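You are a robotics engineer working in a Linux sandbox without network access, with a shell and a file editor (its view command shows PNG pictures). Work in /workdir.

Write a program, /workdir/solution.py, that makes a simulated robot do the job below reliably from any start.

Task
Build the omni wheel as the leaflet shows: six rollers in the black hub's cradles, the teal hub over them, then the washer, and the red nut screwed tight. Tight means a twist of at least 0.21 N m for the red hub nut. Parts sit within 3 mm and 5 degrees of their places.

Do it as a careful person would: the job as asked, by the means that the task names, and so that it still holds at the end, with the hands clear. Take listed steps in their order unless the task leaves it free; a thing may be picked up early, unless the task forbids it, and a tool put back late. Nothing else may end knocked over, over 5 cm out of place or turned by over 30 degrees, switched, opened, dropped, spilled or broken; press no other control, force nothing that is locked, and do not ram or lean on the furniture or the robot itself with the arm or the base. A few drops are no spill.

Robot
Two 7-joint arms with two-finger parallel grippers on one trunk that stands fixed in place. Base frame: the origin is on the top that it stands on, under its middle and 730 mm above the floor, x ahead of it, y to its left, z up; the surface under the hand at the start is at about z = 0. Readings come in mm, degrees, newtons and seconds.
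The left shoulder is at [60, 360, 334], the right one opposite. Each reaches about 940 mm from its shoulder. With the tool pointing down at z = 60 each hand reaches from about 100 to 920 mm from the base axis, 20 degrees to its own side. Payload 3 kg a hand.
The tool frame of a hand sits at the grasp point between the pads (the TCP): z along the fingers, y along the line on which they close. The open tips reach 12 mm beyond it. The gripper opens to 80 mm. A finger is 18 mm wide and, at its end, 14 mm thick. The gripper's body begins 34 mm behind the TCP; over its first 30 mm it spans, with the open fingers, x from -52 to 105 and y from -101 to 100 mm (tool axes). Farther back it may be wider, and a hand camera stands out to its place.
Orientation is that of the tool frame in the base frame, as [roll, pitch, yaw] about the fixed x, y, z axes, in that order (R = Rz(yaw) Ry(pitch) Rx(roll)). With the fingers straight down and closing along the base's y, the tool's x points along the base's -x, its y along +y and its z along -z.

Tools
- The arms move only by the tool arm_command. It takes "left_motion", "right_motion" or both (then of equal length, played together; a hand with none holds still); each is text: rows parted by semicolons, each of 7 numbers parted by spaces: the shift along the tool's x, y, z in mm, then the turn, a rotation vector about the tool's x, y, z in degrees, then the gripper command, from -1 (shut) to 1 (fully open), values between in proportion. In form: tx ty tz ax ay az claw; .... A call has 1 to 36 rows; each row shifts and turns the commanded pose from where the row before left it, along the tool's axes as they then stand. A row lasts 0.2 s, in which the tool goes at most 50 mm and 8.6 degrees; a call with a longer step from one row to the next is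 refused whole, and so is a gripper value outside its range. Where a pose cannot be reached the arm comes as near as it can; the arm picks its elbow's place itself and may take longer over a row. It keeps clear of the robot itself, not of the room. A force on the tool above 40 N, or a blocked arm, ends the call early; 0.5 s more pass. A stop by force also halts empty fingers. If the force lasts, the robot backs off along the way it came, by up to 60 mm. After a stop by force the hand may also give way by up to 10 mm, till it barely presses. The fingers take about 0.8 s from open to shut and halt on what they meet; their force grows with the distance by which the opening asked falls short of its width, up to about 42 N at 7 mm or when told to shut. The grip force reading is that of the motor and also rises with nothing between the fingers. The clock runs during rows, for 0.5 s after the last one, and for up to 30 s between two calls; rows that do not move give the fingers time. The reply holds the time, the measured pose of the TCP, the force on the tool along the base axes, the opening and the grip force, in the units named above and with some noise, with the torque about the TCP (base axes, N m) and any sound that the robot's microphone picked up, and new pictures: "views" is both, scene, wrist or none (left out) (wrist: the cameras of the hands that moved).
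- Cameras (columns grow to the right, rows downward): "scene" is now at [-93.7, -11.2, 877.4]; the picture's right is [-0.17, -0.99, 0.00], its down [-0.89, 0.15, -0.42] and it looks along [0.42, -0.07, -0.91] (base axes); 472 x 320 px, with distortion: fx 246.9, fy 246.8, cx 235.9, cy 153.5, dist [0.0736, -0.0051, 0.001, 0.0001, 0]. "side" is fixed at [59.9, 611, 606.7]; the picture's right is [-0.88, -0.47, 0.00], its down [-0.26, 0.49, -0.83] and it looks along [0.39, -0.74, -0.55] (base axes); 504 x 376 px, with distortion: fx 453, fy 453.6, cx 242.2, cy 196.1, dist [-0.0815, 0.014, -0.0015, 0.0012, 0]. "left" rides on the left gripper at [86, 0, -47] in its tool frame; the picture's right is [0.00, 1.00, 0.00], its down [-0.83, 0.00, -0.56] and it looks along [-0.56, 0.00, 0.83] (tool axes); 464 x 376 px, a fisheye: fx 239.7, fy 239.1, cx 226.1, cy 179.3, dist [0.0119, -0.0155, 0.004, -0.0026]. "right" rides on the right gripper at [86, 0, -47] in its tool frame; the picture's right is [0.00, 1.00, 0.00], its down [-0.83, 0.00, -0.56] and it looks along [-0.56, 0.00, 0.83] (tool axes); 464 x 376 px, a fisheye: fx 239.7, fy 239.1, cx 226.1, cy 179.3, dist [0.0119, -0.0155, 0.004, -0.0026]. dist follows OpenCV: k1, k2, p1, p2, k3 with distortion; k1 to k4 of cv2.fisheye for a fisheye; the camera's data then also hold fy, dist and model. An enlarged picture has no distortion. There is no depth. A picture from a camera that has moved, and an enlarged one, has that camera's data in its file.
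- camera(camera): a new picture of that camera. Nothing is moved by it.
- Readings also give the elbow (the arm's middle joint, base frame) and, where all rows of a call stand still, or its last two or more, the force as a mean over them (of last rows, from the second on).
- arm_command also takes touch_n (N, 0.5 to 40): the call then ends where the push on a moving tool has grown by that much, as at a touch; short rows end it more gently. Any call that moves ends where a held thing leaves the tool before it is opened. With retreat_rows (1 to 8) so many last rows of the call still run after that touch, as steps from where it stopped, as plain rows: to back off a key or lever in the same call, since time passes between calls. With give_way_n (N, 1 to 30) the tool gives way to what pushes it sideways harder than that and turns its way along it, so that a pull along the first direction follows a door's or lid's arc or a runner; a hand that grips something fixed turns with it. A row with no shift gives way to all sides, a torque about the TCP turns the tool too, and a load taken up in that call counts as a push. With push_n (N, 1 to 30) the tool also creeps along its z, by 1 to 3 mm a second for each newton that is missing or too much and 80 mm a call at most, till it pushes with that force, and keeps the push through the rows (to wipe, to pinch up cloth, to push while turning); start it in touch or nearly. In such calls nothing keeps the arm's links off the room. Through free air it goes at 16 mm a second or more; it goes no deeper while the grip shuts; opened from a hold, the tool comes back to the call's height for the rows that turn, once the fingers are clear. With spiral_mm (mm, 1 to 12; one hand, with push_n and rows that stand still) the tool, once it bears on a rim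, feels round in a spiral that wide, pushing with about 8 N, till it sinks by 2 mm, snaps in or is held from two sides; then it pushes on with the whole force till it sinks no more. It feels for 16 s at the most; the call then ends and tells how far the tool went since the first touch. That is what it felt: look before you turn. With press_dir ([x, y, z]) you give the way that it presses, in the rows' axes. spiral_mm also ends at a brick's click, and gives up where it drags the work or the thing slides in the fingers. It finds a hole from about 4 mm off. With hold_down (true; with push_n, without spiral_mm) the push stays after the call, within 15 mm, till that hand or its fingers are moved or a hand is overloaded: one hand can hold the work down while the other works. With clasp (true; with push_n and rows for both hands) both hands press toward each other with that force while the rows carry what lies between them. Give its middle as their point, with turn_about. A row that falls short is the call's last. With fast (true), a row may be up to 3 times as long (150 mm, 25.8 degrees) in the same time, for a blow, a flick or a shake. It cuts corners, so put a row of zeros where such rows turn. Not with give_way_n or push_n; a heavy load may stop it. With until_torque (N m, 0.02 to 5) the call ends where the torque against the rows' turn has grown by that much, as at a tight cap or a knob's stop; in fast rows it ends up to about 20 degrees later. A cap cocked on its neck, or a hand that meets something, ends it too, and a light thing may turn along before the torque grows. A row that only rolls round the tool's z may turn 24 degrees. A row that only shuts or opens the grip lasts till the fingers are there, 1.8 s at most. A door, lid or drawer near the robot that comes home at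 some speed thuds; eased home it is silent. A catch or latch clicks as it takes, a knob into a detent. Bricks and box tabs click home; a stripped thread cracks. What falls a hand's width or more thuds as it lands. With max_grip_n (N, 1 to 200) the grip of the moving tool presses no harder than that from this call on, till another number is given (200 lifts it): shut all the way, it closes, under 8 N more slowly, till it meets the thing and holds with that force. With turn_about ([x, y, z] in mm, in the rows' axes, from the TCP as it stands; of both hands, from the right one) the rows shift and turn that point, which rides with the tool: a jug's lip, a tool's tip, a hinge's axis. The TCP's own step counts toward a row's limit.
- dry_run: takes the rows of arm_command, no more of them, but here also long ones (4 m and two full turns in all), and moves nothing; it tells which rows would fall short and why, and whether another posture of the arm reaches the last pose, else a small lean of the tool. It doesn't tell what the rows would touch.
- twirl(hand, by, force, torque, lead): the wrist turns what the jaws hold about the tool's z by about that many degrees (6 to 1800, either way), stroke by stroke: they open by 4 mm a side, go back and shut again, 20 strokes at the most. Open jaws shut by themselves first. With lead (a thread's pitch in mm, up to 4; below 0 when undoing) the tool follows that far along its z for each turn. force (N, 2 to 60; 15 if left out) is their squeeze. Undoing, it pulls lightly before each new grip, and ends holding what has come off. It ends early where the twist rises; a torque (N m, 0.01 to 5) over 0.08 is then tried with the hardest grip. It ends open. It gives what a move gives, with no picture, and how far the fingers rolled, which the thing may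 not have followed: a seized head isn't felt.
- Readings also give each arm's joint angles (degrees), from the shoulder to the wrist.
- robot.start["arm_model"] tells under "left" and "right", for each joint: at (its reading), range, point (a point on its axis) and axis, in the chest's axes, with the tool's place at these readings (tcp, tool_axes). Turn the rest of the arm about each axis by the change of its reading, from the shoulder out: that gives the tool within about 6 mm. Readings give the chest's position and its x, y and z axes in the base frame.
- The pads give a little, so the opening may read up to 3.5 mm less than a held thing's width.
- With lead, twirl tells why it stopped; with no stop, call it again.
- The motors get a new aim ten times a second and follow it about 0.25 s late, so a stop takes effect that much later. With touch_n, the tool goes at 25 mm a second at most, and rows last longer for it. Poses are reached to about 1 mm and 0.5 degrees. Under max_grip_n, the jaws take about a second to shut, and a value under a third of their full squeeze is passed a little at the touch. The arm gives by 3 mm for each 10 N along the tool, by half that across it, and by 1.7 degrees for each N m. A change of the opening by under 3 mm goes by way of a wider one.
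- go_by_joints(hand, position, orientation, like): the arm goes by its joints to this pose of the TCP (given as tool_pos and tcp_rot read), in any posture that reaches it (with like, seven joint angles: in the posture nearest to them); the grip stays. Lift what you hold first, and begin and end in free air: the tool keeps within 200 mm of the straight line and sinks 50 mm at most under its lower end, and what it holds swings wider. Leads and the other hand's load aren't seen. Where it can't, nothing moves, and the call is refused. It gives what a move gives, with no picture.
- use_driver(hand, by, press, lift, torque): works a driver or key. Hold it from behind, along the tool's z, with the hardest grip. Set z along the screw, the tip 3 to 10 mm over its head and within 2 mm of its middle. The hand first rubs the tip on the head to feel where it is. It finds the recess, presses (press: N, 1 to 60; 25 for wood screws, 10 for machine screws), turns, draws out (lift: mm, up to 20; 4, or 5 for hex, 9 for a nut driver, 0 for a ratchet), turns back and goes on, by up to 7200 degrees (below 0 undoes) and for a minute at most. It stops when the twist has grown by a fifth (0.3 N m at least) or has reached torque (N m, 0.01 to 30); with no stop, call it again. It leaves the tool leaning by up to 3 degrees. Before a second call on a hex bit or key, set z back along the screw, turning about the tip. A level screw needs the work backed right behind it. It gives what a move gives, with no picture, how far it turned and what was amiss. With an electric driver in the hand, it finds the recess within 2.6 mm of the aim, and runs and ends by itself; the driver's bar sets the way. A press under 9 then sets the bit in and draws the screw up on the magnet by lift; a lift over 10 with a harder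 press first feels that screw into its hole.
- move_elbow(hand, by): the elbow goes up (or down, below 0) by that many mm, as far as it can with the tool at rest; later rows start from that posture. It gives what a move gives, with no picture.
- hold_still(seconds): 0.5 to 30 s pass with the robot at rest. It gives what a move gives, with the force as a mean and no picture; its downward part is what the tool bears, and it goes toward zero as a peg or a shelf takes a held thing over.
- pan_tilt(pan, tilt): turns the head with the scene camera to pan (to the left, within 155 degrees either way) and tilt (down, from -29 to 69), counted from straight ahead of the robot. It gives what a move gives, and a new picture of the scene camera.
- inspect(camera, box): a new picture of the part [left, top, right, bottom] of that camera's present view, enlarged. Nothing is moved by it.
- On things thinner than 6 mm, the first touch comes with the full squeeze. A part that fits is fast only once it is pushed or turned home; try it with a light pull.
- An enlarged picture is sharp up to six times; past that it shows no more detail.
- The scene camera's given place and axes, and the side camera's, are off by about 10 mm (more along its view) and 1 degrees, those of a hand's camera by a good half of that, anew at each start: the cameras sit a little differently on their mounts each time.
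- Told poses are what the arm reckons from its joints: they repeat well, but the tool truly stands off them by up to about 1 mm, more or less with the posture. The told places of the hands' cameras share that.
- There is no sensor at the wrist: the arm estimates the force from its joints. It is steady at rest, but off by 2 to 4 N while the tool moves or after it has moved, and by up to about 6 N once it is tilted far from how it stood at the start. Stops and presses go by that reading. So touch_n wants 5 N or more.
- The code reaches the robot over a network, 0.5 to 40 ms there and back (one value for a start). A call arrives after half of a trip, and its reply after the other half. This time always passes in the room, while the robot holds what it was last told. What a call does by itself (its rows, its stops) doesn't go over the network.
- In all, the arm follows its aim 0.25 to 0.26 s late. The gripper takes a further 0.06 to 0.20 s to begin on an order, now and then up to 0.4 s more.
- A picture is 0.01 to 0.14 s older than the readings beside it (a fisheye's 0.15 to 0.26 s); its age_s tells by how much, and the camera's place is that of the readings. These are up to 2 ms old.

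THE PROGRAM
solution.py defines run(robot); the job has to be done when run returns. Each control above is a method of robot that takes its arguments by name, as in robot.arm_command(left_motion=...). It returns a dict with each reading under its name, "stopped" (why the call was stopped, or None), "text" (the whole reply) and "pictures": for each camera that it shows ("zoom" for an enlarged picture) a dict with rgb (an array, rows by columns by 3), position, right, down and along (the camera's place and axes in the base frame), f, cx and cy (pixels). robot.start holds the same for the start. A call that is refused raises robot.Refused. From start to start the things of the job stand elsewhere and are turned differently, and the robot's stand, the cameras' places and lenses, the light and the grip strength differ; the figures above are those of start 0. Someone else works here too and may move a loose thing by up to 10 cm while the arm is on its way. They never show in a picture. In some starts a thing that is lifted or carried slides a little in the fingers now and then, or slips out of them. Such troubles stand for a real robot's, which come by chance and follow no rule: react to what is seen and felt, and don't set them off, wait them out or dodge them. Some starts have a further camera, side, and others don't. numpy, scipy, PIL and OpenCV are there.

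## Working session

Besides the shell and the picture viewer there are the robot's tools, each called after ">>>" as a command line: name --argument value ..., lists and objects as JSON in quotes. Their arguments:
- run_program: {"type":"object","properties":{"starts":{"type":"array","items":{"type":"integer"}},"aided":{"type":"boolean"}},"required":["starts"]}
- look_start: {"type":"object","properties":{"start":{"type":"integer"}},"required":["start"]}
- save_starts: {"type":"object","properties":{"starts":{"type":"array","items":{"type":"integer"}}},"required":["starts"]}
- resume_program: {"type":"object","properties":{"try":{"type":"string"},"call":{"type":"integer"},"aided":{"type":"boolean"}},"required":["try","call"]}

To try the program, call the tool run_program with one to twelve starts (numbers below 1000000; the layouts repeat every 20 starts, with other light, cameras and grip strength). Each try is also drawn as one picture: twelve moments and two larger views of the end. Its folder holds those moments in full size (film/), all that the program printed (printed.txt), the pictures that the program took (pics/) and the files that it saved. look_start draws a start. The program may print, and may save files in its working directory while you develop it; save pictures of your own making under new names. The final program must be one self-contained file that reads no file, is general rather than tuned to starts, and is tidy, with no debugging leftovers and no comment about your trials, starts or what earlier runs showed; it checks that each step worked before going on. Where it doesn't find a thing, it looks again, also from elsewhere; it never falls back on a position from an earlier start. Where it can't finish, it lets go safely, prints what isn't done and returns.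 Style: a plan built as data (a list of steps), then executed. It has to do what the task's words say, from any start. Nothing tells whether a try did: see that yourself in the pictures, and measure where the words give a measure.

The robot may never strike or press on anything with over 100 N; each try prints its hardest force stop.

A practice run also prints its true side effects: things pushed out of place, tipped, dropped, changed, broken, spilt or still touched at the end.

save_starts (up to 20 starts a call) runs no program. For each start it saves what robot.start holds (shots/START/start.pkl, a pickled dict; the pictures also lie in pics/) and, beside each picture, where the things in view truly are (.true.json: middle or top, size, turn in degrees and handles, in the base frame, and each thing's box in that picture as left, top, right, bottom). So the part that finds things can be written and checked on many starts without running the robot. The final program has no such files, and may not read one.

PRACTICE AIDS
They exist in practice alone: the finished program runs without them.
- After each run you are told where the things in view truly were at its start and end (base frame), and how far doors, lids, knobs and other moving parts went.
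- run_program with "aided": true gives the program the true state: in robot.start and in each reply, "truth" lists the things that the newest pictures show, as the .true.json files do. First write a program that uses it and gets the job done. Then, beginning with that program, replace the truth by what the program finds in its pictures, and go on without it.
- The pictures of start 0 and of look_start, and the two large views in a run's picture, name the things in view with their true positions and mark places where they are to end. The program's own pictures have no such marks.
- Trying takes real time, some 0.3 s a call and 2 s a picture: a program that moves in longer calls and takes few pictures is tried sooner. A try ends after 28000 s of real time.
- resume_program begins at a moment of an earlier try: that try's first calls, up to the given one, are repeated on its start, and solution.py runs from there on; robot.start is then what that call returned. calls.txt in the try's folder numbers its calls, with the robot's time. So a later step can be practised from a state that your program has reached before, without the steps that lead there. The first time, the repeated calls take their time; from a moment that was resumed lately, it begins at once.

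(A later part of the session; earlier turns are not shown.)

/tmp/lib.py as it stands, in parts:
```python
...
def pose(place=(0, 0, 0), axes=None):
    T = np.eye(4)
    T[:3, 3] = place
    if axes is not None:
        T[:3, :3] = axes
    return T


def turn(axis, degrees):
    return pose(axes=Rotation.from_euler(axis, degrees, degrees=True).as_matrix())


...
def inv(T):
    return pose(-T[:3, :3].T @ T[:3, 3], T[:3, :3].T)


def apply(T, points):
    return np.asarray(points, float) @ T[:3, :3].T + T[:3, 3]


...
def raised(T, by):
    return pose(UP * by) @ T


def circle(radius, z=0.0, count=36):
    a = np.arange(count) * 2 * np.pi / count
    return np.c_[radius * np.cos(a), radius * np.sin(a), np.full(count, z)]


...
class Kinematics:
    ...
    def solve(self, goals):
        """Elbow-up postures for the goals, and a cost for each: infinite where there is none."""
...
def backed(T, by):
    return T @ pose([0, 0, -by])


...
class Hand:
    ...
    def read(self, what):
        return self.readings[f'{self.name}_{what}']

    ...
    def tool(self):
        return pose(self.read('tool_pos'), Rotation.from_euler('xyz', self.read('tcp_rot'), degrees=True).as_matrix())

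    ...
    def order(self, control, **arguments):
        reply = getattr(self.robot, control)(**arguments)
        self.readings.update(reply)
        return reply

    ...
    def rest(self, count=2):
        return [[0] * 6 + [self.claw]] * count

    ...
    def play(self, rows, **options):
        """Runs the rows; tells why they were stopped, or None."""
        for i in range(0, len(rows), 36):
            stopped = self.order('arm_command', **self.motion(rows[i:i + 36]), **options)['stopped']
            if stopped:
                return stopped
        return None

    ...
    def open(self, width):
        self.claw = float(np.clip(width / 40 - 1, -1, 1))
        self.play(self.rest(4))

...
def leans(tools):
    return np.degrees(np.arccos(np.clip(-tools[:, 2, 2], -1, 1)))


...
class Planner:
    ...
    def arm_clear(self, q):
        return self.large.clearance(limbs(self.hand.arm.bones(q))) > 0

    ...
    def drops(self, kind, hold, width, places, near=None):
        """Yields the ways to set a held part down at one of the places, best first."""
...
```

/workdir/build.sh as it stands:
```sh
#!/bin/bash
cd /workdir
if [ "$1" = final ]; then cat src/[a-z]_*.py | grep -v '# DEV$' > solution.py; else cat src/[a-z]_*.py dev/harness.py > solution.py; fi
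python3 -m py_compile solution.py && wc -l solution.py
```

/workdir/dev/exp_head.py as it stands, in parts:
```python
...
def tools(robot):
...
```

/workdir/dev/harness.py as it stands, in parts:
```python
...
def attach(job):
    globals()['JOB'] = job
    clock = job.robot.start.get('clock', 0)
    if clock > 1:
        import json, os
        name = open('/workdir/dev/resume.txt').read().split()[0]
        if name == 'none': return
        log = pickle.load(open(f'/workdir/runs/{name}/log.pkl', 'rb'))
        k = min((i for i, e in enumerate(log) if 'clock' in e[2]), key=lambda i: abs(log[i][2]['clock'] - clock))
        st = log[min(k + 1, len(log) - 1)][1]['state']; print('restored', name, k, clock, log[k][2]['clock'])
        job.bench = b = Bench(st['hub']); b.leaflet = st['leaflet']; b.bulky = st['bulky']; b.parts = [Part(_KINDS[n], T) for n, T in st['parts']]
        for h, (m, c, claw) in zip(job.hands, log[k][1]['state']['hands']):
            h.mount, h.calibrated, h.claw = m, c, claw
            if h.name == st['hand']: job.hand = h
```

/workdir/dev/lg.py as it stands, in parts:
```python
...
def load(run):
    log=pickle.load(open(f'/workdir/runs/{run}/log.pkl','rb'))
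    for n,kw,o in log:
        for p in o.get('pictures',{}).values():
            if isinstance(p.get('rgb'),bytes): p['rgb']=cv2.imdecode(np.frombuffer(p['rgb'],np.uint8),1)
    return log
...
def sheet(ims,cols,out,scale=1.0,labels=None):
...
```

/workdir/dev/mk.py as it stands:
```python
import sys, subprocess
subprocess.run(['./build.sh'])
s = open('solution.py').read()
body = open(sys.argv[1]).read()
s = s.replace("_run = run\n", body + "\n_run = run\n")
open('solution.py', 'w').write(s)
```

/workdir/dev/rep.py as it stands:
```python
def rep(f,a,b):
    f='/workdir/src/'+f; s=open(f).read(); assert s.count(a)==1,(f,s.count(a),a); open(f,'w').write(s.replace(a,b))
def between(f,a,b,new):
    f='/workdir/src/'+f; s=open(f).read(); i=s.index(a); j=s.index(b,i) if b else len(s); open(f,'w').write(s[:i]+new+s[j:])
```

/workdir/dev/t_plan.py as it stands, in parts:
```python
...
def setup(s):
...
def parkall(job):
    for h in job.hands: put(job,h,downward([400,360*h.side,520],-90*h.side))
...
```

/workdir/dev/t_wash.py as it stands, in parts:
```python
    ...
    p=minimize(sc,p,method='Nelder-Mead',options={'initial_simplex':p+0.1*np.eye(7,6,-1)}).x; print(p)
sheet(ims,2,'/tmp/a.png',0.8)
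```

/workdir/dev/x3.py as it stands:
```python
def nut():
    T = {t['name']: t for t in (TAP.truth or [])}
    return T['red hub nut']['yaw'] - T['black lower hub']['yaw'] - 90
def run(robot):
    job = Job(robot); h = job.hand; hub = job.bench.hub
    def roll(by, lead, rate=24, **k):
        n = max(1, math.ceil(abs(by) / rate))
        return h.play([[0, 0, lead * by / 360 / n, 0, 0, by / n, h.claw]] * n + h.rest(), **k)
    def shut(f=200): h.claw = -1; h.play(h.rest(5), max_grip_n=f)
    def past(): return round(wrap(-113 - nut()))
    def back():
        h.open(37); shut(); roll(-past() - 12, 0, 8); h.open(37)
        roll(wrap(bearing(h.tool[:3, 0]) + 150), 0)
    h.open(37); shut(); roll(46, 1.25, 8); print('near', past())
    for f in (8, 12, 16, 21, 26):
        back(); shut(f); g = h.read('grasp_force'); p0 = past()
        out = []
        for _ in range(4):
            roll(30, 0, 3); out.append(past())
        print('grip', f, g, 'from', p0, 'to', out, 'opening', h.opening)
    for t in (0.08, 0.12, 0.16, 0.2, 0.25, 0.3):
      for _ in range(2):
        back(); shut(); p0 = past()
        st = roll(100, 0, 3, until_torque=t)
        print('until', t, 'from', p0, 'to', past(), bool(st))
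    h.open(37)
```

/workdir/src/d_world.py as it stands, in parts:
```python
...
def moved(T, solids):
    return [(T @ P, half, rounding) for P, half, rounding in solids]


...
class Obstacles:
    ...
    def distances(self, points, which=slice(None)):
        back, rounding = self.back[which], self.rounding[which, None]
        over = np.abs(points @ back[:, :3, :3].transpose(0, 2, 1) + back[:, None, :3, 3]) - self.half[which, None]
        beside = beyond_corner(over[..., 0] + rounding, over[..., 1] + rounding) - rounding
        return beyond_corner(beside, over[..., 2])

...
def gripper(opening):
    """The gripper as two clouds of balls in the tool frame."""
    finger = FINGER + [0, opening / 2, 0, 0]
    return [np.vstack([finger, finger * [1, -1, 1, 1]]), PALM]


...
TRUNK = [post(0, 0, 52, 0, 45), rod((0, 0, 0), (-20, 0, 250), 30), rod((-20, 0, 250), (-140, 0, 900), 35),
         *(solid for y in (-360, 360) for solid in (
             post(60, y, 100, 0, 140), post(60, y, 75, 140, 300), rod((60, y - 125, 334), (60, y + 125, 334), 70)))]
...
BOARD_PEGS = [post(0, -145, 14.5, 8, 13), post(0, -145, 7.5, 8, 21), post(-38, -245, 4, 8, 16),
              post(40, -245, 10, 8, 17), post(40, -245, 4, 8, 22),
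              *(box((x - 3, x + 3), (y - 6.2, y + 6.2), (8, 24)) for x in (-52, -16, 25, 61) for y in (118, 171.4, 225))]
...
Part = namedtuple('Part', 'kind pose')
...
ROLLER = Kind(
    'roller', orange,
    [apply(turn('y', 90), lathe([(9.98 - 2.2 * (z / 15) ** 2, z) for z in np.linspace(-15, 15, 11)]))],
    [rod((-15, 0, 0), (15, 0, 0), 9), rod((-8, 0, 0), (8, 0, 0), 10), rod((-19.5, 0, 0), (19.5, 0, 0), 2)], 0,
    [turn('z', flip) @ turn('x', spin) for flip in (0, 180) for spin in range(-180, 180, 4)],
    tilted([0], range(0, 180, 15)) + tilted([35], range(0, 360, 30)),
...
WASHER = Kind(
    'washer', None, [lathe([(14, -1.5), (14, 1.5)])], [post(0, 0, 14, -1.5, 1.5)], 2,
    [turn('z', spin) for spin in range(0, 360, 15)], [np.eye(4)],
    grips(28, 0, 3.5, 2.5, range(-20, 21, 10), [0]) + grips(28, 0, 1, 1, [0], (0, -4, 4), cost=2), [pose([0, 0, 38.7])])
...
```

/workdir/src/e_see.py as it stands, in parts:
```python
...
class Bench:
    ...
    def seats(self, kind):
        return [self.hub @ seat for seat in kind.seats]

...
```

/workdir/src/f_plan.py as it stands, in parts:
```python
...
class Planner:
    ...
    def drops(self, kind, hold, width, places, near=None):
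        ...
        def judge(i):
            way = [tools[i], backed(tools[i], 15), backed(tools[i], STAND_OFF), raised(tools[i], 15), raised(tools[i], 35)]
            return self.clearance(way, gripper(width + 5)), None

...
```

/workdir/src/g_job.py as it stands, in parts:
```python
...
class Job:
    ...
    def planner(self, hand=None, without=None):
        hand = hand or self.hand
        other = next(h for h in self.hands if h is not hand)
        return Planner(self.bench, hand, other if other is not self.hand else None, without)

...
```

>>> resume_program --try "030_start99" --call 159 --aided true

```text
start 99: the program ran to its end; ended at 526 s after 134 calls; force stops 0; side effects: none; picture: runs/034_start99/film.png
truly, at the start (base frame, mm): orange roller middle [459.0, 30.0, 10.0], turned 108.0 degrees; orange roller middle [203.0, 221.0, 10.0], turned -51.0 degrees; orange roller middle [240.0, 305.0, 18.0], turned -139.0 degrees; orange roller middle [200.0, -34.0, 10.0], turned 25.0 degrees; orange roller middle [469.0, 320.0, 10.0], turned -156.0 degrees; orange roller middle [404.0, 239.0, 18.0], turned -158.0 degrees; teal upper hub middle [238.0, -136.0, 16.0], turned 161.0 degrees; steel hub washer middle [368.0, -165.0, 19.0], turned -90.0 degrees; red hub nut middle [411.0, -62.0, 15.0], turned -116.0 degrees; orange club t-shirt middle [586.0, -350.0, 39.0], its own corners (two of the hem, then the upper outer ends) [[667.0, -355.0, 6.0], [591.0, -373.0, 5.0], [570.0, -252.0, 5.0], [647.0, -423.0, 7.0]], the middle of its top edge [494.0, -297.0, 6.0], 17% lying open; leaflet middle [587.0, 64.0, 133.0], turned -89.0 degrees; gray shirt tote middle [595.0, -340.0, 43.0], turned 90.0 degrees
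truly, at the end (base frame, mm): orange roller middle [459.0, 30.0, 10.0], turned 108.0 degrees; orange roller middle [203.0, 221.0, 10.0], turned -51.0 degrees; orange roller middle [243.0, 307.0, 18.0], turned -139.0 degrees; orange roller middle [200.0, -34.0, 10.0], turned 25.0 degrees; orange roller middle [469.0, 320.0, 10.0], turned -156.0 degrees; orange roller middle [401.0, 237.0, 18.0], turned -158.0 degrees; teal upper hub middle [328.0, 80.0, 29.0], turned 149.0 degrees; steel hub washer middle [328.0, 80.0, 38.0], turned -90.0 degrees; red hub nut middle [328.0, 80.0, 46.0], turned -153.0 degrees; black lower hub middle [328.0, 80.0, 31.0], turned -91.0 degrees; omni wheel kit board middle [320.0, 80.0, 12.0], turned -90.0 degrees; leaflet middle [587.0, 64.0, 133.0], turned -89.0 degrees
restored 030_start99 32 248.5 248.5
near -13
until 0.3 from -12 to 20 True
until 0.35 from -11 to 15 True
until 0.4 from -11 to 28 True
until 0.45 from -4 to 29 True
until 0.5 from -3 to 32 True
until 0.6 from -7 to 33 False
grip 30 24.8 from -4 to [12, 20, 21, 21, 22, 22] opening 26.9
grip 35 33.3 from -7 to [16, 25, 26, 27, 27, 28] opening 26.7
grip 200 43.7 from -10 to [16, 32, 32, 33, 34, 34] opening 26.7
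[35, 35, 35, 36, 36, 36, 37, 37, 37, 38, 38, 38, 39, 39, 39, 39]
```

```bash
cd /workdir && python3 - <<'E'
s=open('dev/x3.py').read()
s=s[:s.index("    for f in (8")]+'''    def hold(t): h.order('hold_still', seconds=t)
    out = []
    for _ in range(11):
        roll(5, 0, 2.5); out.append(past()); hold(1); hold(1); h.open(37); hold(1); hold(1); h.claw = -1; h.play(h.rest(4), max_grip_n=200)
    print('steps', out, h.read('grasp_force'))
    for f in (12, 21, 200):
        h.open(37); shut(f); g = h.read('grasp_force'); p0 = past()
        roll(30, 0, 3)
        print('grip', f, g, 'from', p0, 'to', past(), 'opening', h.opening)
    for f in (12, 21, 30, 200):
        h.open(37); shut(f); g = h.read('grasp_force'); p0 = past()
        roll(-25, 0, 3)
        print('undo', f, g, 'from', p0, 'to', past(), 'opening', h.opening)
    h.open(37)
'''
open('dev/x5.py','w').write(s)
E
python3 dev/mk.py dev/x5.py
```

```text
1590 solution.py
```

>>> resume_program --try "030_start99" --call 159 --aided true

```text
start 99: the program ran to its end; ended at 419 s after 104 calls; force stops 0; side effects: none; picture: runs/035_start99/film.png
truly, at the start (base frame, mm): orange roller middle [459.0, 30.0, 10.0], turned 108.0 degrees; orange roller middle [203.0, 221.0, 10.0], turned -51.0 degrees; orange roller middle [240.0, 305.0, 18.0], turned -139.0 degrees; orange roller middle [200.0, -34.0, 10.0], turned 25.0 degrees; orange roller middle [469.0, 320.0, 10.0], turned -156.0 degrees; orange roller middle [404.0, 239.0, 18.0], turned -158.0 degrees; teal upper hub middle [238.0, -136.0, 16.0], turned 161.0 degrees; steel hub washer middle [368.0, -165.0, 19.0], turned -90.0 degrees; red hub nut middle [411.0, -62.0, 15.0], turned -116.0 degrees; orange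 club t-shirt middle [586.0, -350.0, 39.0], its own corners (two of the hem, then the upper outer ends) [[667.0, -355.0, 6.0], [591.0, -373.0, 5.0], [570.0, -252.0, 5.0], [647.0, -423.0, 7.0]], the middle of its top edge [494.0, -297.0, 6.0], 17% lying open; leaflet middle [587.0, 64.0, 133.0], turned -89.0 degrees; gray shirt tote middle [595.0, -340.0, 43.0], turned 90.0 degrees
truly, at the end (base frame, mm): orange roller middle [459.0, 30.0, 10.0], turned 108.0 degrees; orange roller middle [203.0, 221.0, 10.0], turned -51.0 degrees; orange roller middle [242.0, 306.0, 18.0], turned -139.0 degrees; orange roller middle [200.0, -34.0, 10.0], turned 25.0 degrees; orange roller middle [469.0, 320.0, 10.0], turned -156.0 degrees; orange roller middle [402.0, 238.0, 18.0], turned -158.0 degrees; teal upper hub middle [328.0, 80.0, 29.0], turned 151.0 degrees; steel hub washer middle [328.0, 79.0, 38.0], turned -90.0 degrees; red hub nut middle [328.0, 80.0, 46.0], turned -175.0 degrees; black lower hub middle [328.0, 80.0, 31.0], turned -89.0 degrees; omni wheel kit board middle [320.0, 80.0, 12.0], turned -90.0 degrees; leaflet middle [587.0, 64.0, 133.0], turned -89.0 degrees
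restored 030_start99 32 248.5 248.5
near -13
steps [-8, -3, 1, 6, 11, 16, 21, 26, 30, 35, 39] 43.3
grip 12 7.9 from 40 to 40 opening 27.6
grip 21 19.1 from 40 to 56 opening 26.9
grip 200 43.5 from 56 to 85 opening 26.7
undo 12 10.6 from 85 to 85 opening 27.4
undo 21 19.5 from 85 to 84 opening 26.9
undo 30 28.9 from 84 to 83 opening 26.9
undo 200 43.6 from 83 to 62 opening 26.7
```

```bash
cd /workdir && cat dev/t_plan.py && cat tab.py | head -30 && python3 - <<'E'
import json,numpy as np
for s in range(20):
    th={}
    import glob
    for f in glob.glob(f'shots/{s}/pics/*.true.json'):
        for t in json.load(open(f))['things']: th[(t['name'],tuple(t['centre']))]=t
    g=lambda n:[t for (k,_),t in th.items() if k==n]
    hub=g('black lower hub') or g('omni wheel kit board')
    L=g('leaflet')
    print(s,'hub',hub[0]['centre'][:2] if hub else None,'leaf',(L[0]['centre'][:2],L[0]['yaw']) if L else None,'teal',[t['centre'] for t in g('teal upper hub')],'nut',[(t['centre'],t['tilt']) for t in g('red hub nut')],'rollers',[(*map(int,t['centre']),int(t['yaw'])) for t in g('orange roller')])
E
```

```text
import sys,time,json,glob,types; sys.path.insert(0,'dev'); sys.path.insert(0,'.')
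import pickle
import solution as S
from solution import *
def layout(s):
    th={}
    for f in glob.glob(f'shots/{s}/pics/*.true.json'):
        for t in json.load(open(f))['things']: th[t['name'],tuple(t['centre'])]=t
    return list(th.values())
class Fake:
    def __init__(s,st): s.start=st
    def dry_run(s,**k): return {'text':'ok'}
def put(job,h,T):
    q=h.arm.solve([T])[0][0]; r=h.readings
    r[h.name+'_tool_pos']=T[:3,3].copy(); r[h.name+'_tcp_rot']=Rotation.from_matrix(T[:3,:3]).as_euler('xyz',degrees=True); r[h.name+'_joint angles']=q
def setup(s):
    job=Job(Fake(pickle.load(open(f'shots/{s}/start.pkl','rb')))); th=layout(s)
    w=[t for t in th if 'washer' in t['name']][0]['centre']; hub=pose([w[0]-40,w[1]+245,0]); b=job.bench=Bench(hub)
    l=[t for t in th if 'leaflet' in t['name']][0]; b.leaflet=pose(l['centre'][:2]+[0])@turn('z',l['yaw']+90)@pose([-96.5,0,0])
    b.bulky=moved(hub,[box((130,390),(-610,-230),(0,95))])
    for t in th:
        c=np.array(t['centre'],float)
        if 'roller' in t['name']:
            T=pose(c)@turn('z',t['yaw'])
            if 11<c[2]<17: T=max((T@turn('y',a) for a in(37,-37)),key=lambda X:b.gap(ROLLER,X))
            b.parts.append(Part(ROLLER,T))
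        if 'teal' in t['name'] or 'nut' in t['name']:
            k=TEAL_HUB if 'teal' in t['name'] else NUT
            T=max((pose(c)@turn('z',h)@turn('y',t['tilt'])@turn('z',t['yaw']+30-h) for h in range(0,360,10)),key=lambda X:b.gap(k,X))
            b.parts.append(Part(k,T))
    b.parts.append(Part(WASHER,hub@WASHER_POST))
    return job
def parkall(job):
    for h in job.hands: put(job,h,downward([400,360*h.side,520],-90*h.side))
def go(s):
    job=setup(s); b=job.bench; parkall(job); job.hand=job.hands[0]; out=[]; t0=time.time()
    for kind in (ROLLER,TEAL_HUB,WASHER,NUT):
        for _ in range(12):
            if not b.free_seats(kind): break
            parkall(job); put(job,job.hand,job.lookout(job.hand)); t=time.time()
            c=job.choose(kind,True); d=bool(c); c=c or job.choose(kind,False)
            if not c: out.append(f'!!NO {kind.name} {[p.pose[:3,3] for p in b.loose(kind)]}'); break
            h,part,g=c; job.hand=h; parkall(job); put(job,h,job.lookout(h)); h.readings[h.name+'_opening']=g.opening
            r1=job.planner().route(backed(g.tool,STAND_OFF)); b.forget(part); put(job,h,backed(g.tool,STAND_OFF)); h.readings[h.name+'_opening']=g.grip.width
            P=job.planner(); load=balls(apply(g.grip.hold,kind.balls[:,:3]),1.0); r2=None
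            for drop in itertools.islice(P.drops(kind,g.grip.hold,g.grip.width,b.free_seats(kind) if d else P.spare_places(kind,job.hands),h.tool),6):
                r2=P.route(raised(drop.tool,35),load)
                if r2: break
            b.parts.append(Part(kind,levelled(kind,drop.place)))
            put(job,h,backed(drop.tool,STAND_OFF)); r3=job.planner().route(job.lookout(h))
            out.append(f"{h.name[0]}:{kind.name[:2]}{'' if d else '*'} c{g.cost:.0f} L{leans(g.tool[None])[0]:.0f}/{leans(drop.tool[None])[0]:.0f}"+('E' if g.grip.width==39 else '')+''.join(' !!R%d'%k for k,r in enumerate((r1,r2,r3)) if not r))
    print(s,f'{time.time()-t0:.0f}s',' | '.join(out),flush=True)
if __name__=='__main__':
    for s in map(int,sys.argv[1:]): go(s)
import json,pickle,glob
for s in range(20):
    th={}
    seen=set()
    d=pickle.load(open(f'shots/{s}/start.pkl','rb'))
    print('== start',s,list(d['pictures']),'L',d['left_tool_pos'],'R',d['right_tool_pos'],d['head pan, tilt'],d['chest position'])
    for f in sorted(glob.glob(f'shots/{s}/pics/*.true.json')):
        for t in json.load(open(f))['things']:
            k=(t['name'],tuple(t['centre']))
            if k in seen: continue
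            seen.add(k); th[k]=t
    for k in sorted(th):
        t=th[k]
        print('   ',t['name'][:16].ljust(16),t['centre'],t.get('yaw'),t.get('tilt'),t.get('foot_top_z'), t.get('size') if 'roller' not in t['name'] else '')
0 hub [328.0, -70.0] leaf ([586.0, -72.0], -92.0) teal [[238.0, -215.0, 16.0]] nut [([426.0, -98.0, 12.0], 40)] rollers [(452, -11, 10, 75), (234, 137, 18, -9), (325, 146, 18, -109), (340, -165, 18, -143), (446, 65, 10, -102), (248, 185, 18, -130)]
1 hub [328.0, -20.0] leaf ([601.0, -18.0], -87.0) teal [[260.0, -269.0, 19.0]] nut [([383.0, -367.0, 7.0], 0)] rollers [(414, -177, 18, 40), (243, 86, 18, 102), (252, 144, 18, -35), (454, 208, 10, -144), (197, -62, 10, -60), (408, 288, 10, -117)]
2 hub [328.0, 130.0] leaf ([601.0, 126.0], -90.0) teal [[191.0, 115.0, 13.0]] nut [([419.0, -104.0, 15.0], 0)] rollers [(361, 278, 18, -54), (254, 435, 10, -27), (416, 345, 18, 135), (249, -30, 18, 126), (426, 88, 15, -174), (452, 243, 10, -50)]
3 hub [278.0, -70.0] leaf ([561.0, -83.0], -88.0) teal [[214.0, -217.0, 18.0]] nut [([138.0, -111.0, 7.0], 0)] rollers [(368, 87, 18, 123), (403, -48, 10, -179), (147, 138, 10, 166), (400, -146, 10, 32), (282, 50, 18, -68), (185, 38, 18, 164)]
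4 hub [328.0, 30.0] leaf ([592.0, 71.0], -92.0) teal [[204.0, -183.0, 14.0]] nut [([445.0, -120.0, 7.0], 0)] rollers [(446, 35, 10, 131), (346, 350, 10, 158), (228, 210, 18, 16), (439, 285, 10, 115), (241, -27, 18, -144), (236, 308, 18, -149)]
5 hub None leaf ([590.0, 33.0], -92.0) teal [[272.0, -133.0, 19.0]] nut [([451.0, -164.0, 7.0], 0)] rollers [(413, 10, 18, 173), (197, 138, 10, 146), (431, 79, 13, 176), (256, 372, 10, -134), (244, 213, 18, 56), (238, 83, 18, -171)]
6 hub [328.0, 80.0] leaf ([601.0, 127.0], -92.0) teal [[192.0, -100.0, 13.0]] nut [([453.0, 50.0, 7.0], 0)] rollers [(451, -41, 10, -35), (440, 113, 10, 144), (375, 189, 18, -37), (444, 356, 10, 52), (440, 171, 10, -146), (223, 14, 18, 54)]
7 hub [328.0, 30.0] leaf ([587.0, 19.0], -97.0) teal [[251.0, -105.0, 16.0]] nut [([416.0, -182.0, 15.0], 0)] rollers [(222, 227, 18, 62), (268, 176, 18, -18), (247, 104, 18, -72), (483, 66, 10, -85), (457, 307, 10, -91), (374, 339, 10, -115)]
8 hub None leaf ([604.0, 80.0], -86.0) teal [[387.0, -121.0, 18.0]] nut [([245.0, -170.0, 15.0], 0)] rollers [(345, 174, 18, 140), (225, 265, 18, 83), (439, 126, 10, 55), (293, 346, 10, -9), (231, 140, 18, 79), (443, 94, 10, 156)]
9 hub None leaf ([497.0, 49.0], -89.0) teal [[292.0, -56.0, 18.0]] nut [([180.0, -200.0, 15.0], 0)] rollers [(134, 79, 18, -128), (123, 253, 18, -45), (195, 204, 18, -139), (307, 395, 10, -166), (131, 180, 18, -31), (331, 316, 10, -102)]
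10 hub [328.0, -20.0] leaf ([613.0, 46.0], -92.0) teal [[311.0, -146.0, 20.0]] nut [([257.0, -245.0, 15.0], 0)] rollers [(368, 289, 10, -118), (443, 192, 10, 50), (445, -44, 10, -67), (257, 293, 10, -135), (240, 52, 18, 129), (196, 142, 10, -67)]
11 hub [328.0, -70.0] leaf ([613.0, -100.0], -89.0) teal [[400.0, -220.0, 16.0]] nut [([245.0, -120.0, 15.0], 0)] rollers [(239, 177, 18, -31), (451, -39, 10, -84), (409, -9, 18, 81), (395, 179, 18, -89), (202, 26, 10, 103), (201, -47, 10, 111)]
12 hub None leaf ([545.0, 51.0], -90.0) teal [[207.0, -146.0, 16.0]] nut [([403.0, -148.0, 7.0], 0)] rollers [(287, 350, 18, 149), (364, 102, 18, 114), (368, 296, 18, -166), (141, -19, 10, 21), (400, 247, 10, -55), (187, 321, 18, -19)]
13 hub [228.0, -70.0] leaf ([465.0, -85.0], -90.0) teal [[107.0, -58.0, 14.0]] nut [([104.0, -174.0, 7.0], 0)] rollers [(168, -155, 18, 0), (360, -167, 10, 96), (132, 126, 18, -114), (197, 182, 18, -51), (296, 184, 18, -164), (142, 32, 18, 99)]
14 hub [328.0, 80.0] leaf ([619.0, 104.0], -91.0) teal [[280.0, -43.0, 19.0]] nut [([241.0, 82.0, 15.0], 0)] rollers [(297, 185, 18, -27), (432, 243, 10, 110), (468, 329, 10, 79), (203, 259, 10, -47), (450, 192, 10, -135), (443, 27, 10, 79)]
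15 hub None leaf ([594.0, -15.0], -91.0) teal [[258.0, -258.0, 16.0]] nut [([416.0, -150.0, 15.0], 0)] rollers [(387, 248, 10, -165), (204, 88, 10, 60), (457, 46, 10, -21), (467, -97, 10, -118), (203, 174, 10, 39), (433, 85, 10, 115)]
16 hub [328.0, -70.0] leaf ([601.0, -62.0], -95.0) teal [[336.0, -190.0, 20.0]] nut [([231.0, -135.0, 15.0], 0)] rollers [(244, 233, 10, 177), (340, 88, 18, -22), (337, 167, 18, -159), (223, 173, 18, 6), (446, 193, 10, 38), (235, -42, 18, 120)]
17 hub [328.0, 80.0] leaf ([601.0, 61.0], -88.0) teal [[269.0, -76.0, 16.0]] nut [([446.0, 80.0, 7.0], 0)] rollers [(288, 173, 18, 103), (229, 228, 18, -5), (241, 122, 18, 86), (455, 259, 10, 17), (260, 389, 10, -4), (429, 384, 10, 19)]
18 hub [328.0, 30.0] leaf ([584.0, 22.0], -89.0) teal [[244.0, -297.0, 12.0]] nut [([210.0, 46.0, 9.0], 16)] rollers [(207, 238, 10, 109), (448, -5, 10, -109), (437, 233, 10, -119), (239, 108, 18, -68), (485, 299, 10, 86), (352, 301, 18, 18)]
19 hub [328.0, 80.0] leaf ([587.0, 64.0], -89.0) teal [[238.0, -136.0, 16.0]] nut [([411.0, -62.0, 15.0], 0)] rollers [(459, 30, 10, 108), (203, 221, 10, -51), (240, 305, 18, -139), (200, -34, 10, 25), (469, 320, 10, -156), (403, 239, 18, -157)]
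```

```bash
cd /workdir && python3 - <<'E'
import sys; sys.path.insert(0,'dev')
from rep import *
rep('f_plan.py',"way = [tools[i], backed(tools[i], 15),","way = [raised(tools[i], 8 * (kind is WASHER)), backed(tools[i], 15),")
E
./build.sh && (OMP_NUM_THREADS=1 python3 dev/t_plan.py 0 1 2 3 4 5 6 7 8 9 > /tmp/p1.txt 2>&1 & OMP_NUM_THREADS=1 python3 dev/t_plan.py 10 11 12 13 14 15 16 17 18 19 > /tmp/p2.txt 2>&1; wait); cat /tmp/p1.txt /tmp/p2.txt
```

```text
1590 solution.py
0 36s l:ro c0 L0/8 | r:ro c0 L0/8 | r:ro c0 L0/8 | r:ro* c5 L0/0E | r:ro c1 L0/8 | r:ro* c5 L0/0E | r:ro c1 L0/8 | r:ro* c6 L0/0E | r:ro c1 L0/8 | l:te c0 L0/0 | l:wa c0 L0/0 | l:nu* c4 L20/20 | l:nu c0 L0/0
1 11s l:ro c3 L4/8 | l:ro c4 L8/8 | l:ro c2 L8/8 | l:ro c2 L0/8 | r:ro c1 L0/8 | r:ro c10 L32/30 | l:te c1 L5/0 | l:wa c0 L0/0 | l:nu c1 L0/0
2 7s l:ro c3 L8/8 | l:ro c1 L0/8 | l:ro c0 L0/8 | r:ro c3 L12/8 | r:ro c4 L27/13 | l:ro c11 L32/30 | r:te c1 L6/0 | r:wa c1 L0/0 | r:nu* c5 L20/20 | r:nu c1 L0/0
3 11s l:ro c1 L0/8 | l:ro c0 L0/8 | l:ro c0 L0/8 | l:ro c1 L0/8 | r:ro c0 L0/8 | r:ro* c5 L0/0E | r:ro c1 L0/8 | l:te c0 L4/0 | l:wa c0 L0/0 | l:nu c0 L0/0
4 10s l:ro c3 L8/8 | l:ro c0 L0/8 | r:ro c1 L0/8 | r:ro c0 L0/8 | r:ro c2 L8/8 | r:ro c7 L20/21 | l:te c1 L7/0 | l:wa c0 L0/0 | l:nu c1 L0/0
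5 9s l:ro c0 L0/8 | l:ro c2 L4/8 | r:ro c2 L8/8 | r:ro c0 L0/8 | r:ro c1 L0/8 | l:ro c4 L17/21 | l:te c0 L4/0 | l:wa c0 L0/0 | l:nu* c6 L20/20 | l:nu c0 L0/0
6 11s l:ro c1 L4/8 | l:ro c2 L8/8 | l:ro c2 L8/8 | l:ro c1 L0/8 | l:ro c6 L8/4 | l:ro* c6 L0/0 | l:ro c0 L0/4 | l:te c1 L6/0 | l:wa c0 L0/0 | l:nu c0 L0/0
7 18s l:ro c3 L11/13 | l:ro c1 L0/8 | l:ro c4 L4/8 | r:ro c0 L4/8 | r:ro* c5 L0/0E | r:ro c0 L0/8 | r:ro* c9 L12/0E | r:ro c0 L0/8 | r:te c3 L10/10 | r:wa c1 L0/0 | l:nu* c3 L10/10 | l:nu c0 L0/0
8 14s l:ro c2 L0/4 | r:ro c2 L8/8 | r:ro c2 L0/8 | r:ro c0 L0/8 | r:ro c6 L20/21 | l:ro c12 L41/40 | l:te c0 L4/0 | l:wa c0 L0/0 | l:nu c0 L0/0
9 16s r:ro c0 L0/8 | r:ro c0 L0/8 | r:ro c4 L12/8 | r:ro c6 L11/13 | !!NO roller [array([123., 253.,  18.]), array([195., 204.,  18.])] | r:te c1 L4/0 | l:wa c2 L10/10 | l:nu* c0 L0/0 | r:nu c1 L0/0
10 14s l:ro c1 L0/8 | r:ro c2 L8/8 | r:ro c4 L13/13 | r:ro c3 L11/13 | r:ro c2 L8/8 | r:ro* c6 L0/0E | r:ro c0 L0/8 | r:te c2 L6/0 | r:wa c3 L10/10 | l:nu c0 L0/0
11 6s l:ro c3 L12/8 | l:ro c0 L0/8 | l:ro c1 L0/8 | l:ro c3 L8/8 | r:ro c0 L0/8 | r:ro c4 L8/8 | r:te c1 L0/0 | r:wa c3 L10/10 | l:nu c0 L0/0
12 17s l:ro c1 L0/8 | l:ro c3 L11/13 | l:ro c1 L0/8 | l:ro c2 L0/8 | r:ro c0 L0/8 | r:ro* c7 L20/20 | r:ro c1 L0/8 | l:te c0 L0/0 | l:wa c0 L0/0 | l:nu* c12 L40/40 !!R1 | l:nu c0 L0/0
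13 16s l:ro c0 L0/8 | l:ro c2 L0/8 | r:ro c0 L0/8 | r:ro c2 L0/8 | r:ro c1 L0/8 | l:ro* c9 L16/0E | l:ro c1 L0/8 | l:te c2 L5/10 | l:wa c0 L0/0 | l:nu* c8 L30/30 | l:nu c1 L0/0
14 24s l:ro c1 L0/8 | l:ro c4 L12/8 | r:ro c4 L12/8 | r:ro c9 L23/20 | r:ro* c3 L0/0 | r:ro c0 L0/8 | r:ro* c5 L0/0E | r:ro c0 L0/8 | r:te c1 L4/0 | r:wa c1 L0/0 | r:nu c0 L0/0
15 19s l:ro c0 L0/8 | r:ro c2 L8/8 | r:ro c3 L12/8 | r:ro c3 L8/8 | r:ro* c9 L24/0E | r:ro c1 L0/8 | !!NO roller [array([433.,  85.,  10.])] | l:te c0 L0/0 | l:wa c0 L0/0 | l:nu c0 L0/0
16 36s l:ro c1 L0/8 | l:ro c0 L0/8 | r:ro c0 L0/8 | r:ro c2 L0/4 | r:ro c3 L12/8 | r:ro* c3 L0/0 | r:ro* c1 L0/0 | r:ro* c1 L0/0 | r:ro* c1 L0/0 | r:ro* c1 L0/0 | r:ro* c1 L0/0 | r:ro* c1 L0/0 | r:te c2 L6/0 | r:wa c3 L10/10 | l:nu c0 L0/0
17 8s l:ro c4 L11/13 | l:ro c1 L0/8 | l:ro c1 L0/8 | r:ro c0 L0/8 | r:ro c0 L0/8 | r:ro c6 L13/13 | r:te c1 L0/0 | r:wa c1 L0/0 | r:nu c0 L0/0
18 17s l:ro c3 L11/13 | l:ro c0 L0/8 | l:ro c3 L11/13 | r:ro c3 L12/8 | r:ro* c5 L0/0E | r:ro c1 L0/8 | !!NO roller [array([437., 233.,  10.])] | l:te c0 L5/0 | l:wa c0 L0/0 | r:nu c4 L16/0
19 17s l:ro c2 L0/8 | r:ro c3 L12/8 | r:ro c3 L13/13 | r:ro c4 L0/8 | r:ro c5 L20/21 | r:ro* c5 L4/0E | r:ro c1 L0/8 | l:te c0 L0/0 | l:wa c0 L0/0 | l:nu c0 L0/0
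```

```bash
cd /workdir && cat > dev/plot.py <<'E'
import cv2, numpy as np
def plot(S, bench, extra=(), sc=0.75, x0=0, x1=640, y0=-420, y1=480):
    W, H = int((y1 - y0) * sc), int((x1 - x0) * sc)
    im = np.full((H, W, 3), 255, np.uint8)
    px = lambda P: np.c_[(y1 - P[:, 1]) * sc, (x1 - P[:, 0]) * sc]
    def solid(s, col):
        P, half, r = s
        pts = S.apply(P, np.vstack([S.circle(r, z, 16) + np.r_[(half[:2] - r) * sg, 0] for z in (-half[2], half[2]) for sg in ((1, 1), (1, -1), (-1, 1), (-1, -1))]))
        cv2.polylines(im, [cv2.convexHull(px(pts).astype(np.float32)).round().astype(np.int32)], True, col, 1, cv2.LINE_AA)
    for s in bench.bulky + S.moved(bench.leaflet, S.LEAFLET) + S.moved(bench.hub, [S.BOARD] + S.BOARD_PEGS + S.CRADLES + S.SPINDLE) + S.TRUNK: solid(s, (90, 90, 90))
    for p in bench.parts:
        for s in S.moved(p.pose, p.kind.solids): solid(s, {'roller': (0, 110, 255), 'teal hub': (150, 150, 0), 'nut': (0, 0, 220), 'washer': (200, 0, 200)}[p.kind.name])
    for pts in extra:
        for u in px(pts): cv2.circle(im, tuple(int(v) for v in u), 1, (0, 160, 0), -1)
    return im
E
cat > /tmp/t.py <<'E'
import sys; sys.path.insert(0,'/workdir/dev')
from t_plan import *
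from plot import plot
ims=[]
for s in (9,15,18,16):
    job=setup(s); im=plot(S,job.bench,sc=0.8); cv2.putText(im,str(s),(5,20),0,0.7,(0,0,0),2); ims.append(im)
cv2.imwrite('/tmp/a.png',np.vstack([np.hstack(ims[:2]),np.hstack(ims[2:])]))
E
python3 /tmp/t.py
```

```text
(no output)
```

View /tmp/a.png

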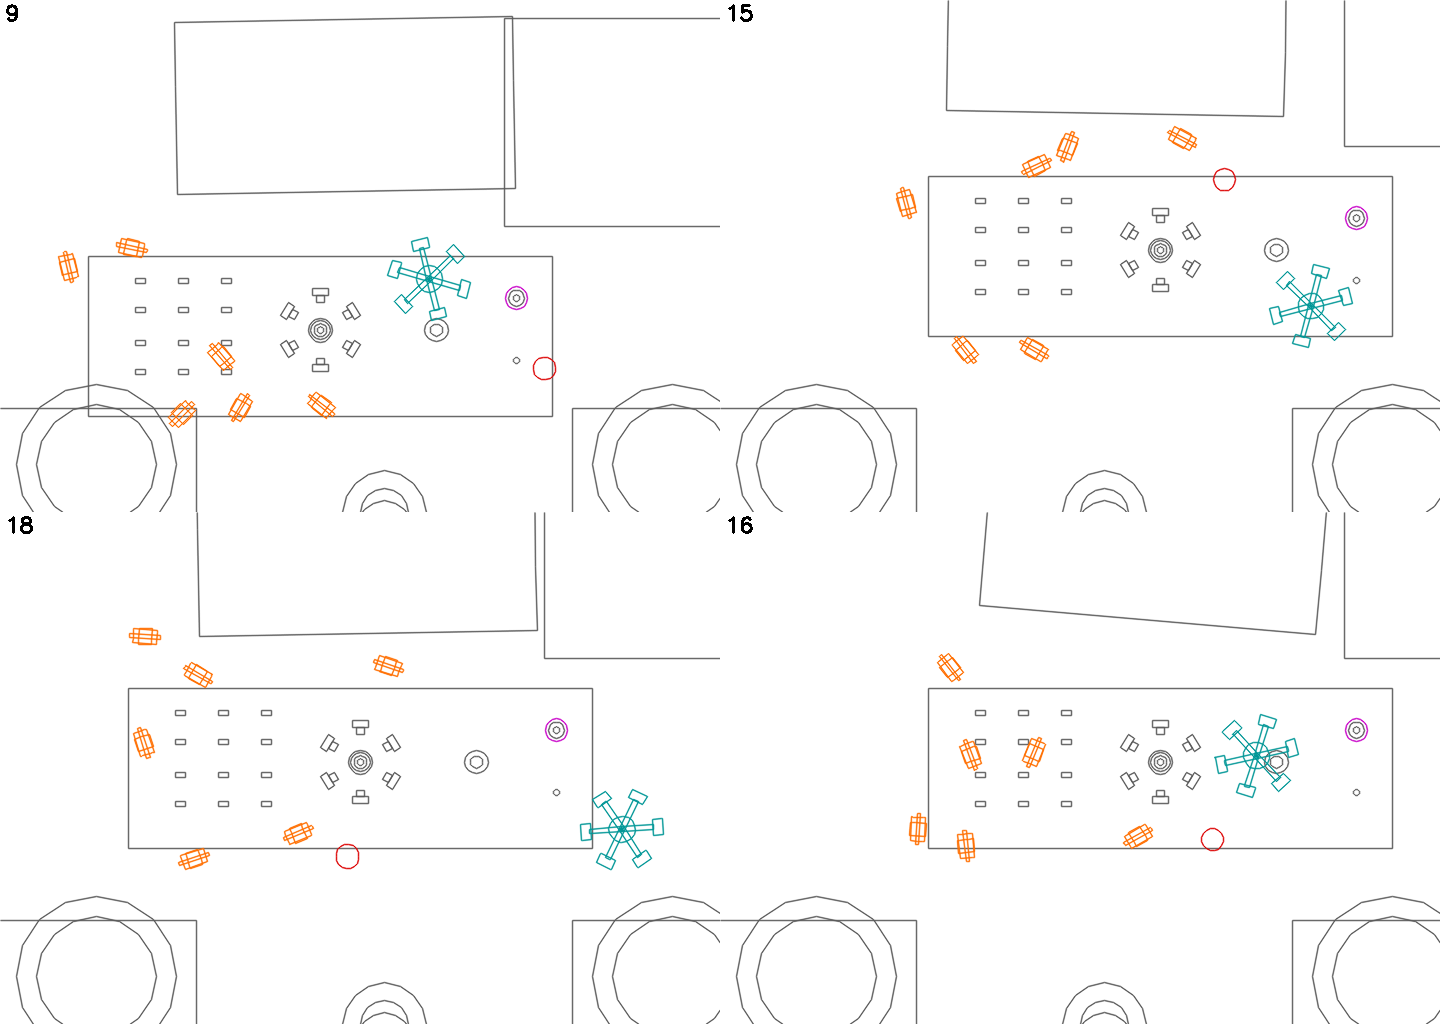

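```bash
cd /workdir && cat > /tmp/t.py <<'E'
import sys; sys.path.insert(0,'/workdir/dev')
from t_plan import *
def names(job,P):
    b=job.bench
    n=['table','back','shelf']+['tote']*len(b.bulky)+['leaflet','board']+['peg']*len(BOARD_PEGS)+['cradle']*12+['spindle']*4+['spoke']*3
    return n+['part']*(len(P.solids)-len(n))+['trunk%d'%i for i in range(len(TRUNK))]+['arm']*10
def why(job,P,T,op):
    out=[]; N=names(job,P)
    for ci,c in enumerate(gripper(op)):
        d=(P.things.distances(apply(T,c[:,:3]))-c[:,3]).min(1)
        out+=[('FP'[ci],N[i],round(d[i],1)) for i in np.flatnonzero(d<1)]
    return out
if __name__=='__main__':
    job=setup(16); b=job.bench; parkall(job); job.hand=job.hands[0]
    b.parts=[p for p in b.parts if p.kind is not ROLLER]
    g=[g for g in ROLLER.grips if g.cost==0][0]
    for k,seat in enumerate(b.seats(ROLLER)):
        for full in (0,1):
            keep=list(b.parts)
            if full: b.parts+= [Part(ROLLER,s) for j,s in enumerate(b.seats(ROLLER)) if j!=k]
            for h in job.hands:
                P=job.planner(h); d=next(P.drops(ROLLER,g.hold,20,[seat]),None)
                print(k,full,h.name,d and (round(d.cost,1),leans(d.tool[None])), why(job,P,seat@inv(g.hold),25))
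            b.parts=keep
    job=setup(9); b=job.bench; parkall(job)
    for part in b.parts:
        if part.pose[1,3] in (253,204):
            P=job.planner(job.hands[1],part)
            for g in ROLLER.grips:
                if abs(g.hold[0,3])<1 and g.cost in (0,2,4,5):
                    for flip in (0,180):
                        T=part.pose@turn('z',flip)@inv(g.hold); q,c=job.hands[1].arm.solve([T])
                        print(part.pose[:2,3],g.cost,g.width,flip,T[:3,2],c,P.arm_clear(q[0]),why(job,P,T,g.width+5))
E
cp /tmp/t.py dev/why.py; python3 dev/why.py | sed 's/np.float64//g'
```

```text
0 0 left ((1.1), array([8.])) [('F', 'spindle', (-1.5)), ('F', 'spoke', (1.0))]
0 0 right ((0.8), array([8.])) [('F', 'spindle', (-1.5)), ('F', 'spoke', (1.0))]
0 1 left ((1.1), array([8.])) [('F', 'spindle', (-1.5)), ('F', 'spoke', (1.0))]
0 1 right ((0.8), array([8.])) [('F', 'spindle', (-1.5)), ('F', 'spoke', (1.0))]
1 0 left ((1.2), array([8.])) [('F', 'spindle', (-1.5)), ('F', 'spoke', (1.0))]
1 0 right ((1.1), array([8.])) [('F', 'spindle', (-1.5)), ('F', 'spoke', (1.0))]
1 1 left ((1.2), array([8.])) [('F', 'spindle', (-1.5)), ('F', 'spoke', (1.0))]
1 1 right ((1.1), array([8.])) [('F', 'spindle', (-1.5)), ('F', 'spoke', (1.0))]
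2 0 left ((1.2), array([8.])) [('F', 'spindle', (-1.5)), ('F', 'spoke', (1.0))]
2 0 right ((2.2), array([8.])) [('F', 'spindle', (-1.5)), ('F', 'spoke', (1.0))]
2 1 left ((1.2), array([8.])) [('F', 'spindle', (-1.5)), ('F', 'spoke', (1.0))]
2 1 right ((2.2), array([8.])) [('F', 'spindle', (-1.5)), ('F', 'spoke', (1.0))]
3 0 left ((1.1), array([8.])) [('F', 'spindle', (-1.5))]
3 0 right ((2.9), array([8.])) [('F', 'spindle', (-1.5))]
3 1 left ((1.1), array([8.])) [('F', 'spindle', (-1.5))]
3 1 right ((2.9), array([8.])) [('F', 'spindle', (-1.5))]
4 0 left None [('F', 'spindle', (-1.5)), ('F', 'spoke', (1.0)), ('F', 'part', (-0.5))]
4 0 right None [('F', 'spindle', (-1.5)), ('F', 'spoke', (1.0)), ('F', 'part', (-0.5))]
4 1 left None [('F', 'spindle', (-1.5)), ('F', 'spoke', (1.0)), ('F', 'part', (-0.5))]
4 1 right None [('F', 'spindle', (-1.5)), ('F', 'spoke', (1.0)), ('F', 'part', (-0.5))]
5 0 left ((0.8), array([8.])) [('F', 'spindle', (-1.5)), ('F', 'spoke', (1.0))]
5 0 right ((1.7), array([8.])) [('F', 'spindle', (-1.5)), ('F', 'spoke', (1.0))]
5 1 left ((0.8), array([8.])) [('F', 'spindle', (-1.5)), ('F', 'spoke', (1.0))]
5 1 right ((1.7), array([8.])) [('F', 'spindle', (-1.5)), ('F', 'spoke', (1.0))]
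[123. 253.] 4.0 20 0 [-0.45  0.45 -0.77] [1.52] True [('P', 'peg', (-3.8)), ('P', 'part', (-0.8)), ('P', 'part', (-1.5)), ('P', 'trunk6', (-14.4))]
[123. 253.] 4.0 20 180 [ 0.45 -0.45 -0.77] [0.47] False [('F', 'trunk6', (-11.5)), ('P', 'trunk6', (-81.8)), ('P', 'trunk7', (-50.6))]
[123. 253.] 2.0 20 0 [-0.24  0.24 -0.94] [1.54] True [('P', 'trunk6', (-42.1)), ('P', 'trunk7', (-5.7))]
[123. 253.] 2.0 20 180 [ 0.24 -0.24 -0.94] [0.32] True [('F', 'trunk6', (-1.9)), ('P', 'trunk6', (-60.3)), ('P', 'trunk7', (-42.7))]
[123. 253.] 0.0 20 0 [-0.  0. -1.] [inf] False [('P', 'trunk6', (-70.0)), ('P', 'trunk7', (-22.2))]
[123. 253.] 0.0 20 180 [ 0. -0. -1.] [0.] True [('P', 'trunk6', (-36.7)), ('P', 'trunk7', (-22.2))]
[123. 253.] 2.0 20 0 [ 0.24 -0.24 -0.94] [inf] False [('F', 'trunk6', (-1.9)), ('P', 'trunk6', (-73.2)), ('P', 'trunk7', (-42.7))]
[123. 253.] 2.0 20 180 [-0.24  0.24 -0.94] [0.67] True [('P', 'trunk6', (-15.5))]
[123. 253.] 4.0 20 0 [ 0.45 -0.45 -0.77] [inf] False [('F', 'trunk6', (-11.5)), ('P', 'table', (-10.7)), ('P', 'trunk6', (-81.8)), ('P', 'trunk7', (-50.6))]
[123. 253.] 4.0 20 180 [-0.45  0.45 -0.77] [1.52] True [('P', 'table', (-10.7)), ('P', 'board', (-7.8)), ('P', 'part', (-6.6)), ('P', 'part', (-7.6)), ('P', 'part', (0.4))]
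[123. 253.] 5.0 39 0 [ 0.  0. -1.] [0.] True [('F', 'trunk6', (-25.5)), ('P', 'trunk6', (-65.0)), ('P', 'trunk7', (-25.6))]
[123. 253.] 5.0 39 180 [-0. -0. -1.] [0.] True [('F', 'trunk6', (-25.5)), ('P', 'trunk6', (-65.0)), ('P', 'trunk7', (-25.6))]
[195. 204.] 4.0 20 0 [ 0.49  0.42 -0.77] [2.41] False [('F', 'peg', (-0.3)), ('F', 'peg', (-2.0)), ('P', 'part', (-3.2)), ('P', 'part', (-4.2))]
[195. 204.] 4.0 20 180 [-0.49 -0.42 -0.77] [0.34] True [('F', 'peg', (-2.9)), ('P', 'peg', (-3.8))]
[195. 204.] 2.0 20 0 [ 0.26  0.22 -0.94] [0.68] True [('F', 'peg', (-2.0)), ('P', 'trunk6', (-0.7))]
[195. 204.] 2.0 20 180 [-0.26 -0.22 -0.94] [0.23] True [('F', 'peg', (-3.0)), ('P', 'trunk6', (-0.7))]
[195. 204.] 0.0 20 0 [ 0.  0. -1.] [0.] True [('F', 'peg', (-1.8)), ('P', 'trunk6', (-0.7))]
[195. 204.] 0.0 20 180 [-0. -0. -1.] [0.] True [('F', 'peg', (-1.8)), ('P', 'trunk6', (-0.7))]
[195. 204.] 2.0 20 0 [-0.26 -0.22 -0.94] [0.23] True [('F', 'peg', (-3.0)), ('P', 'trunk6', (-0.7))]
[195. 204.] 2.0 20 180 [ 0.26  0.22 -0.94] [0.68] True [('F', 'peg', (-2.0)), ('P', 'trunk6', (-0.7))]
[195. 204.] 4.0 20 0 [-0.49 -0.42 -0.77] [0.34] True [('F', 'peg', (-2.9)), ('P', 'table', (-10.7)), ('P', 'board', (-7.8)), ('P', 'peg', (-4.0))]
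[195. 204.] 4.0 20 180 [ 0.49  0.42 -0.77] [2.73] False [('F', 'peg', (-0.3)), ('F', 'peg', (-2.0)), ('P', 'table', (-10.7)), ('P', 'board', (-7.8))]
[195. 204.] 5.0 39 0 [ 0. -0. -1.] [0.] True [('F', 'peg', (-1.2))]
[195. 204.] 5.0 39 180 [-0.  0. -1.] [2.11] True [('F', 'peg', (-1.2)), ('P', 'trunk6', (-4.7))]
```

```bash
cd /workdir && python3 - <<'E'
import cv2,numpy as np,pickle,os
ims=[]
for s,c in ((9,'scene'),(9,'left'),(9,'side'),(13,'side')):
    d=pickle.load(open(f'shots/{s}/start.pkl','rb'))['pictures']
    if c in d: ims.append(d[c]['rgb'])
import sys; sys.path.insert(0,'dev'); import lg
lg.sheet(ims,2,'/tmp/a.png',1.4)
E
```

```text
(no output)
```

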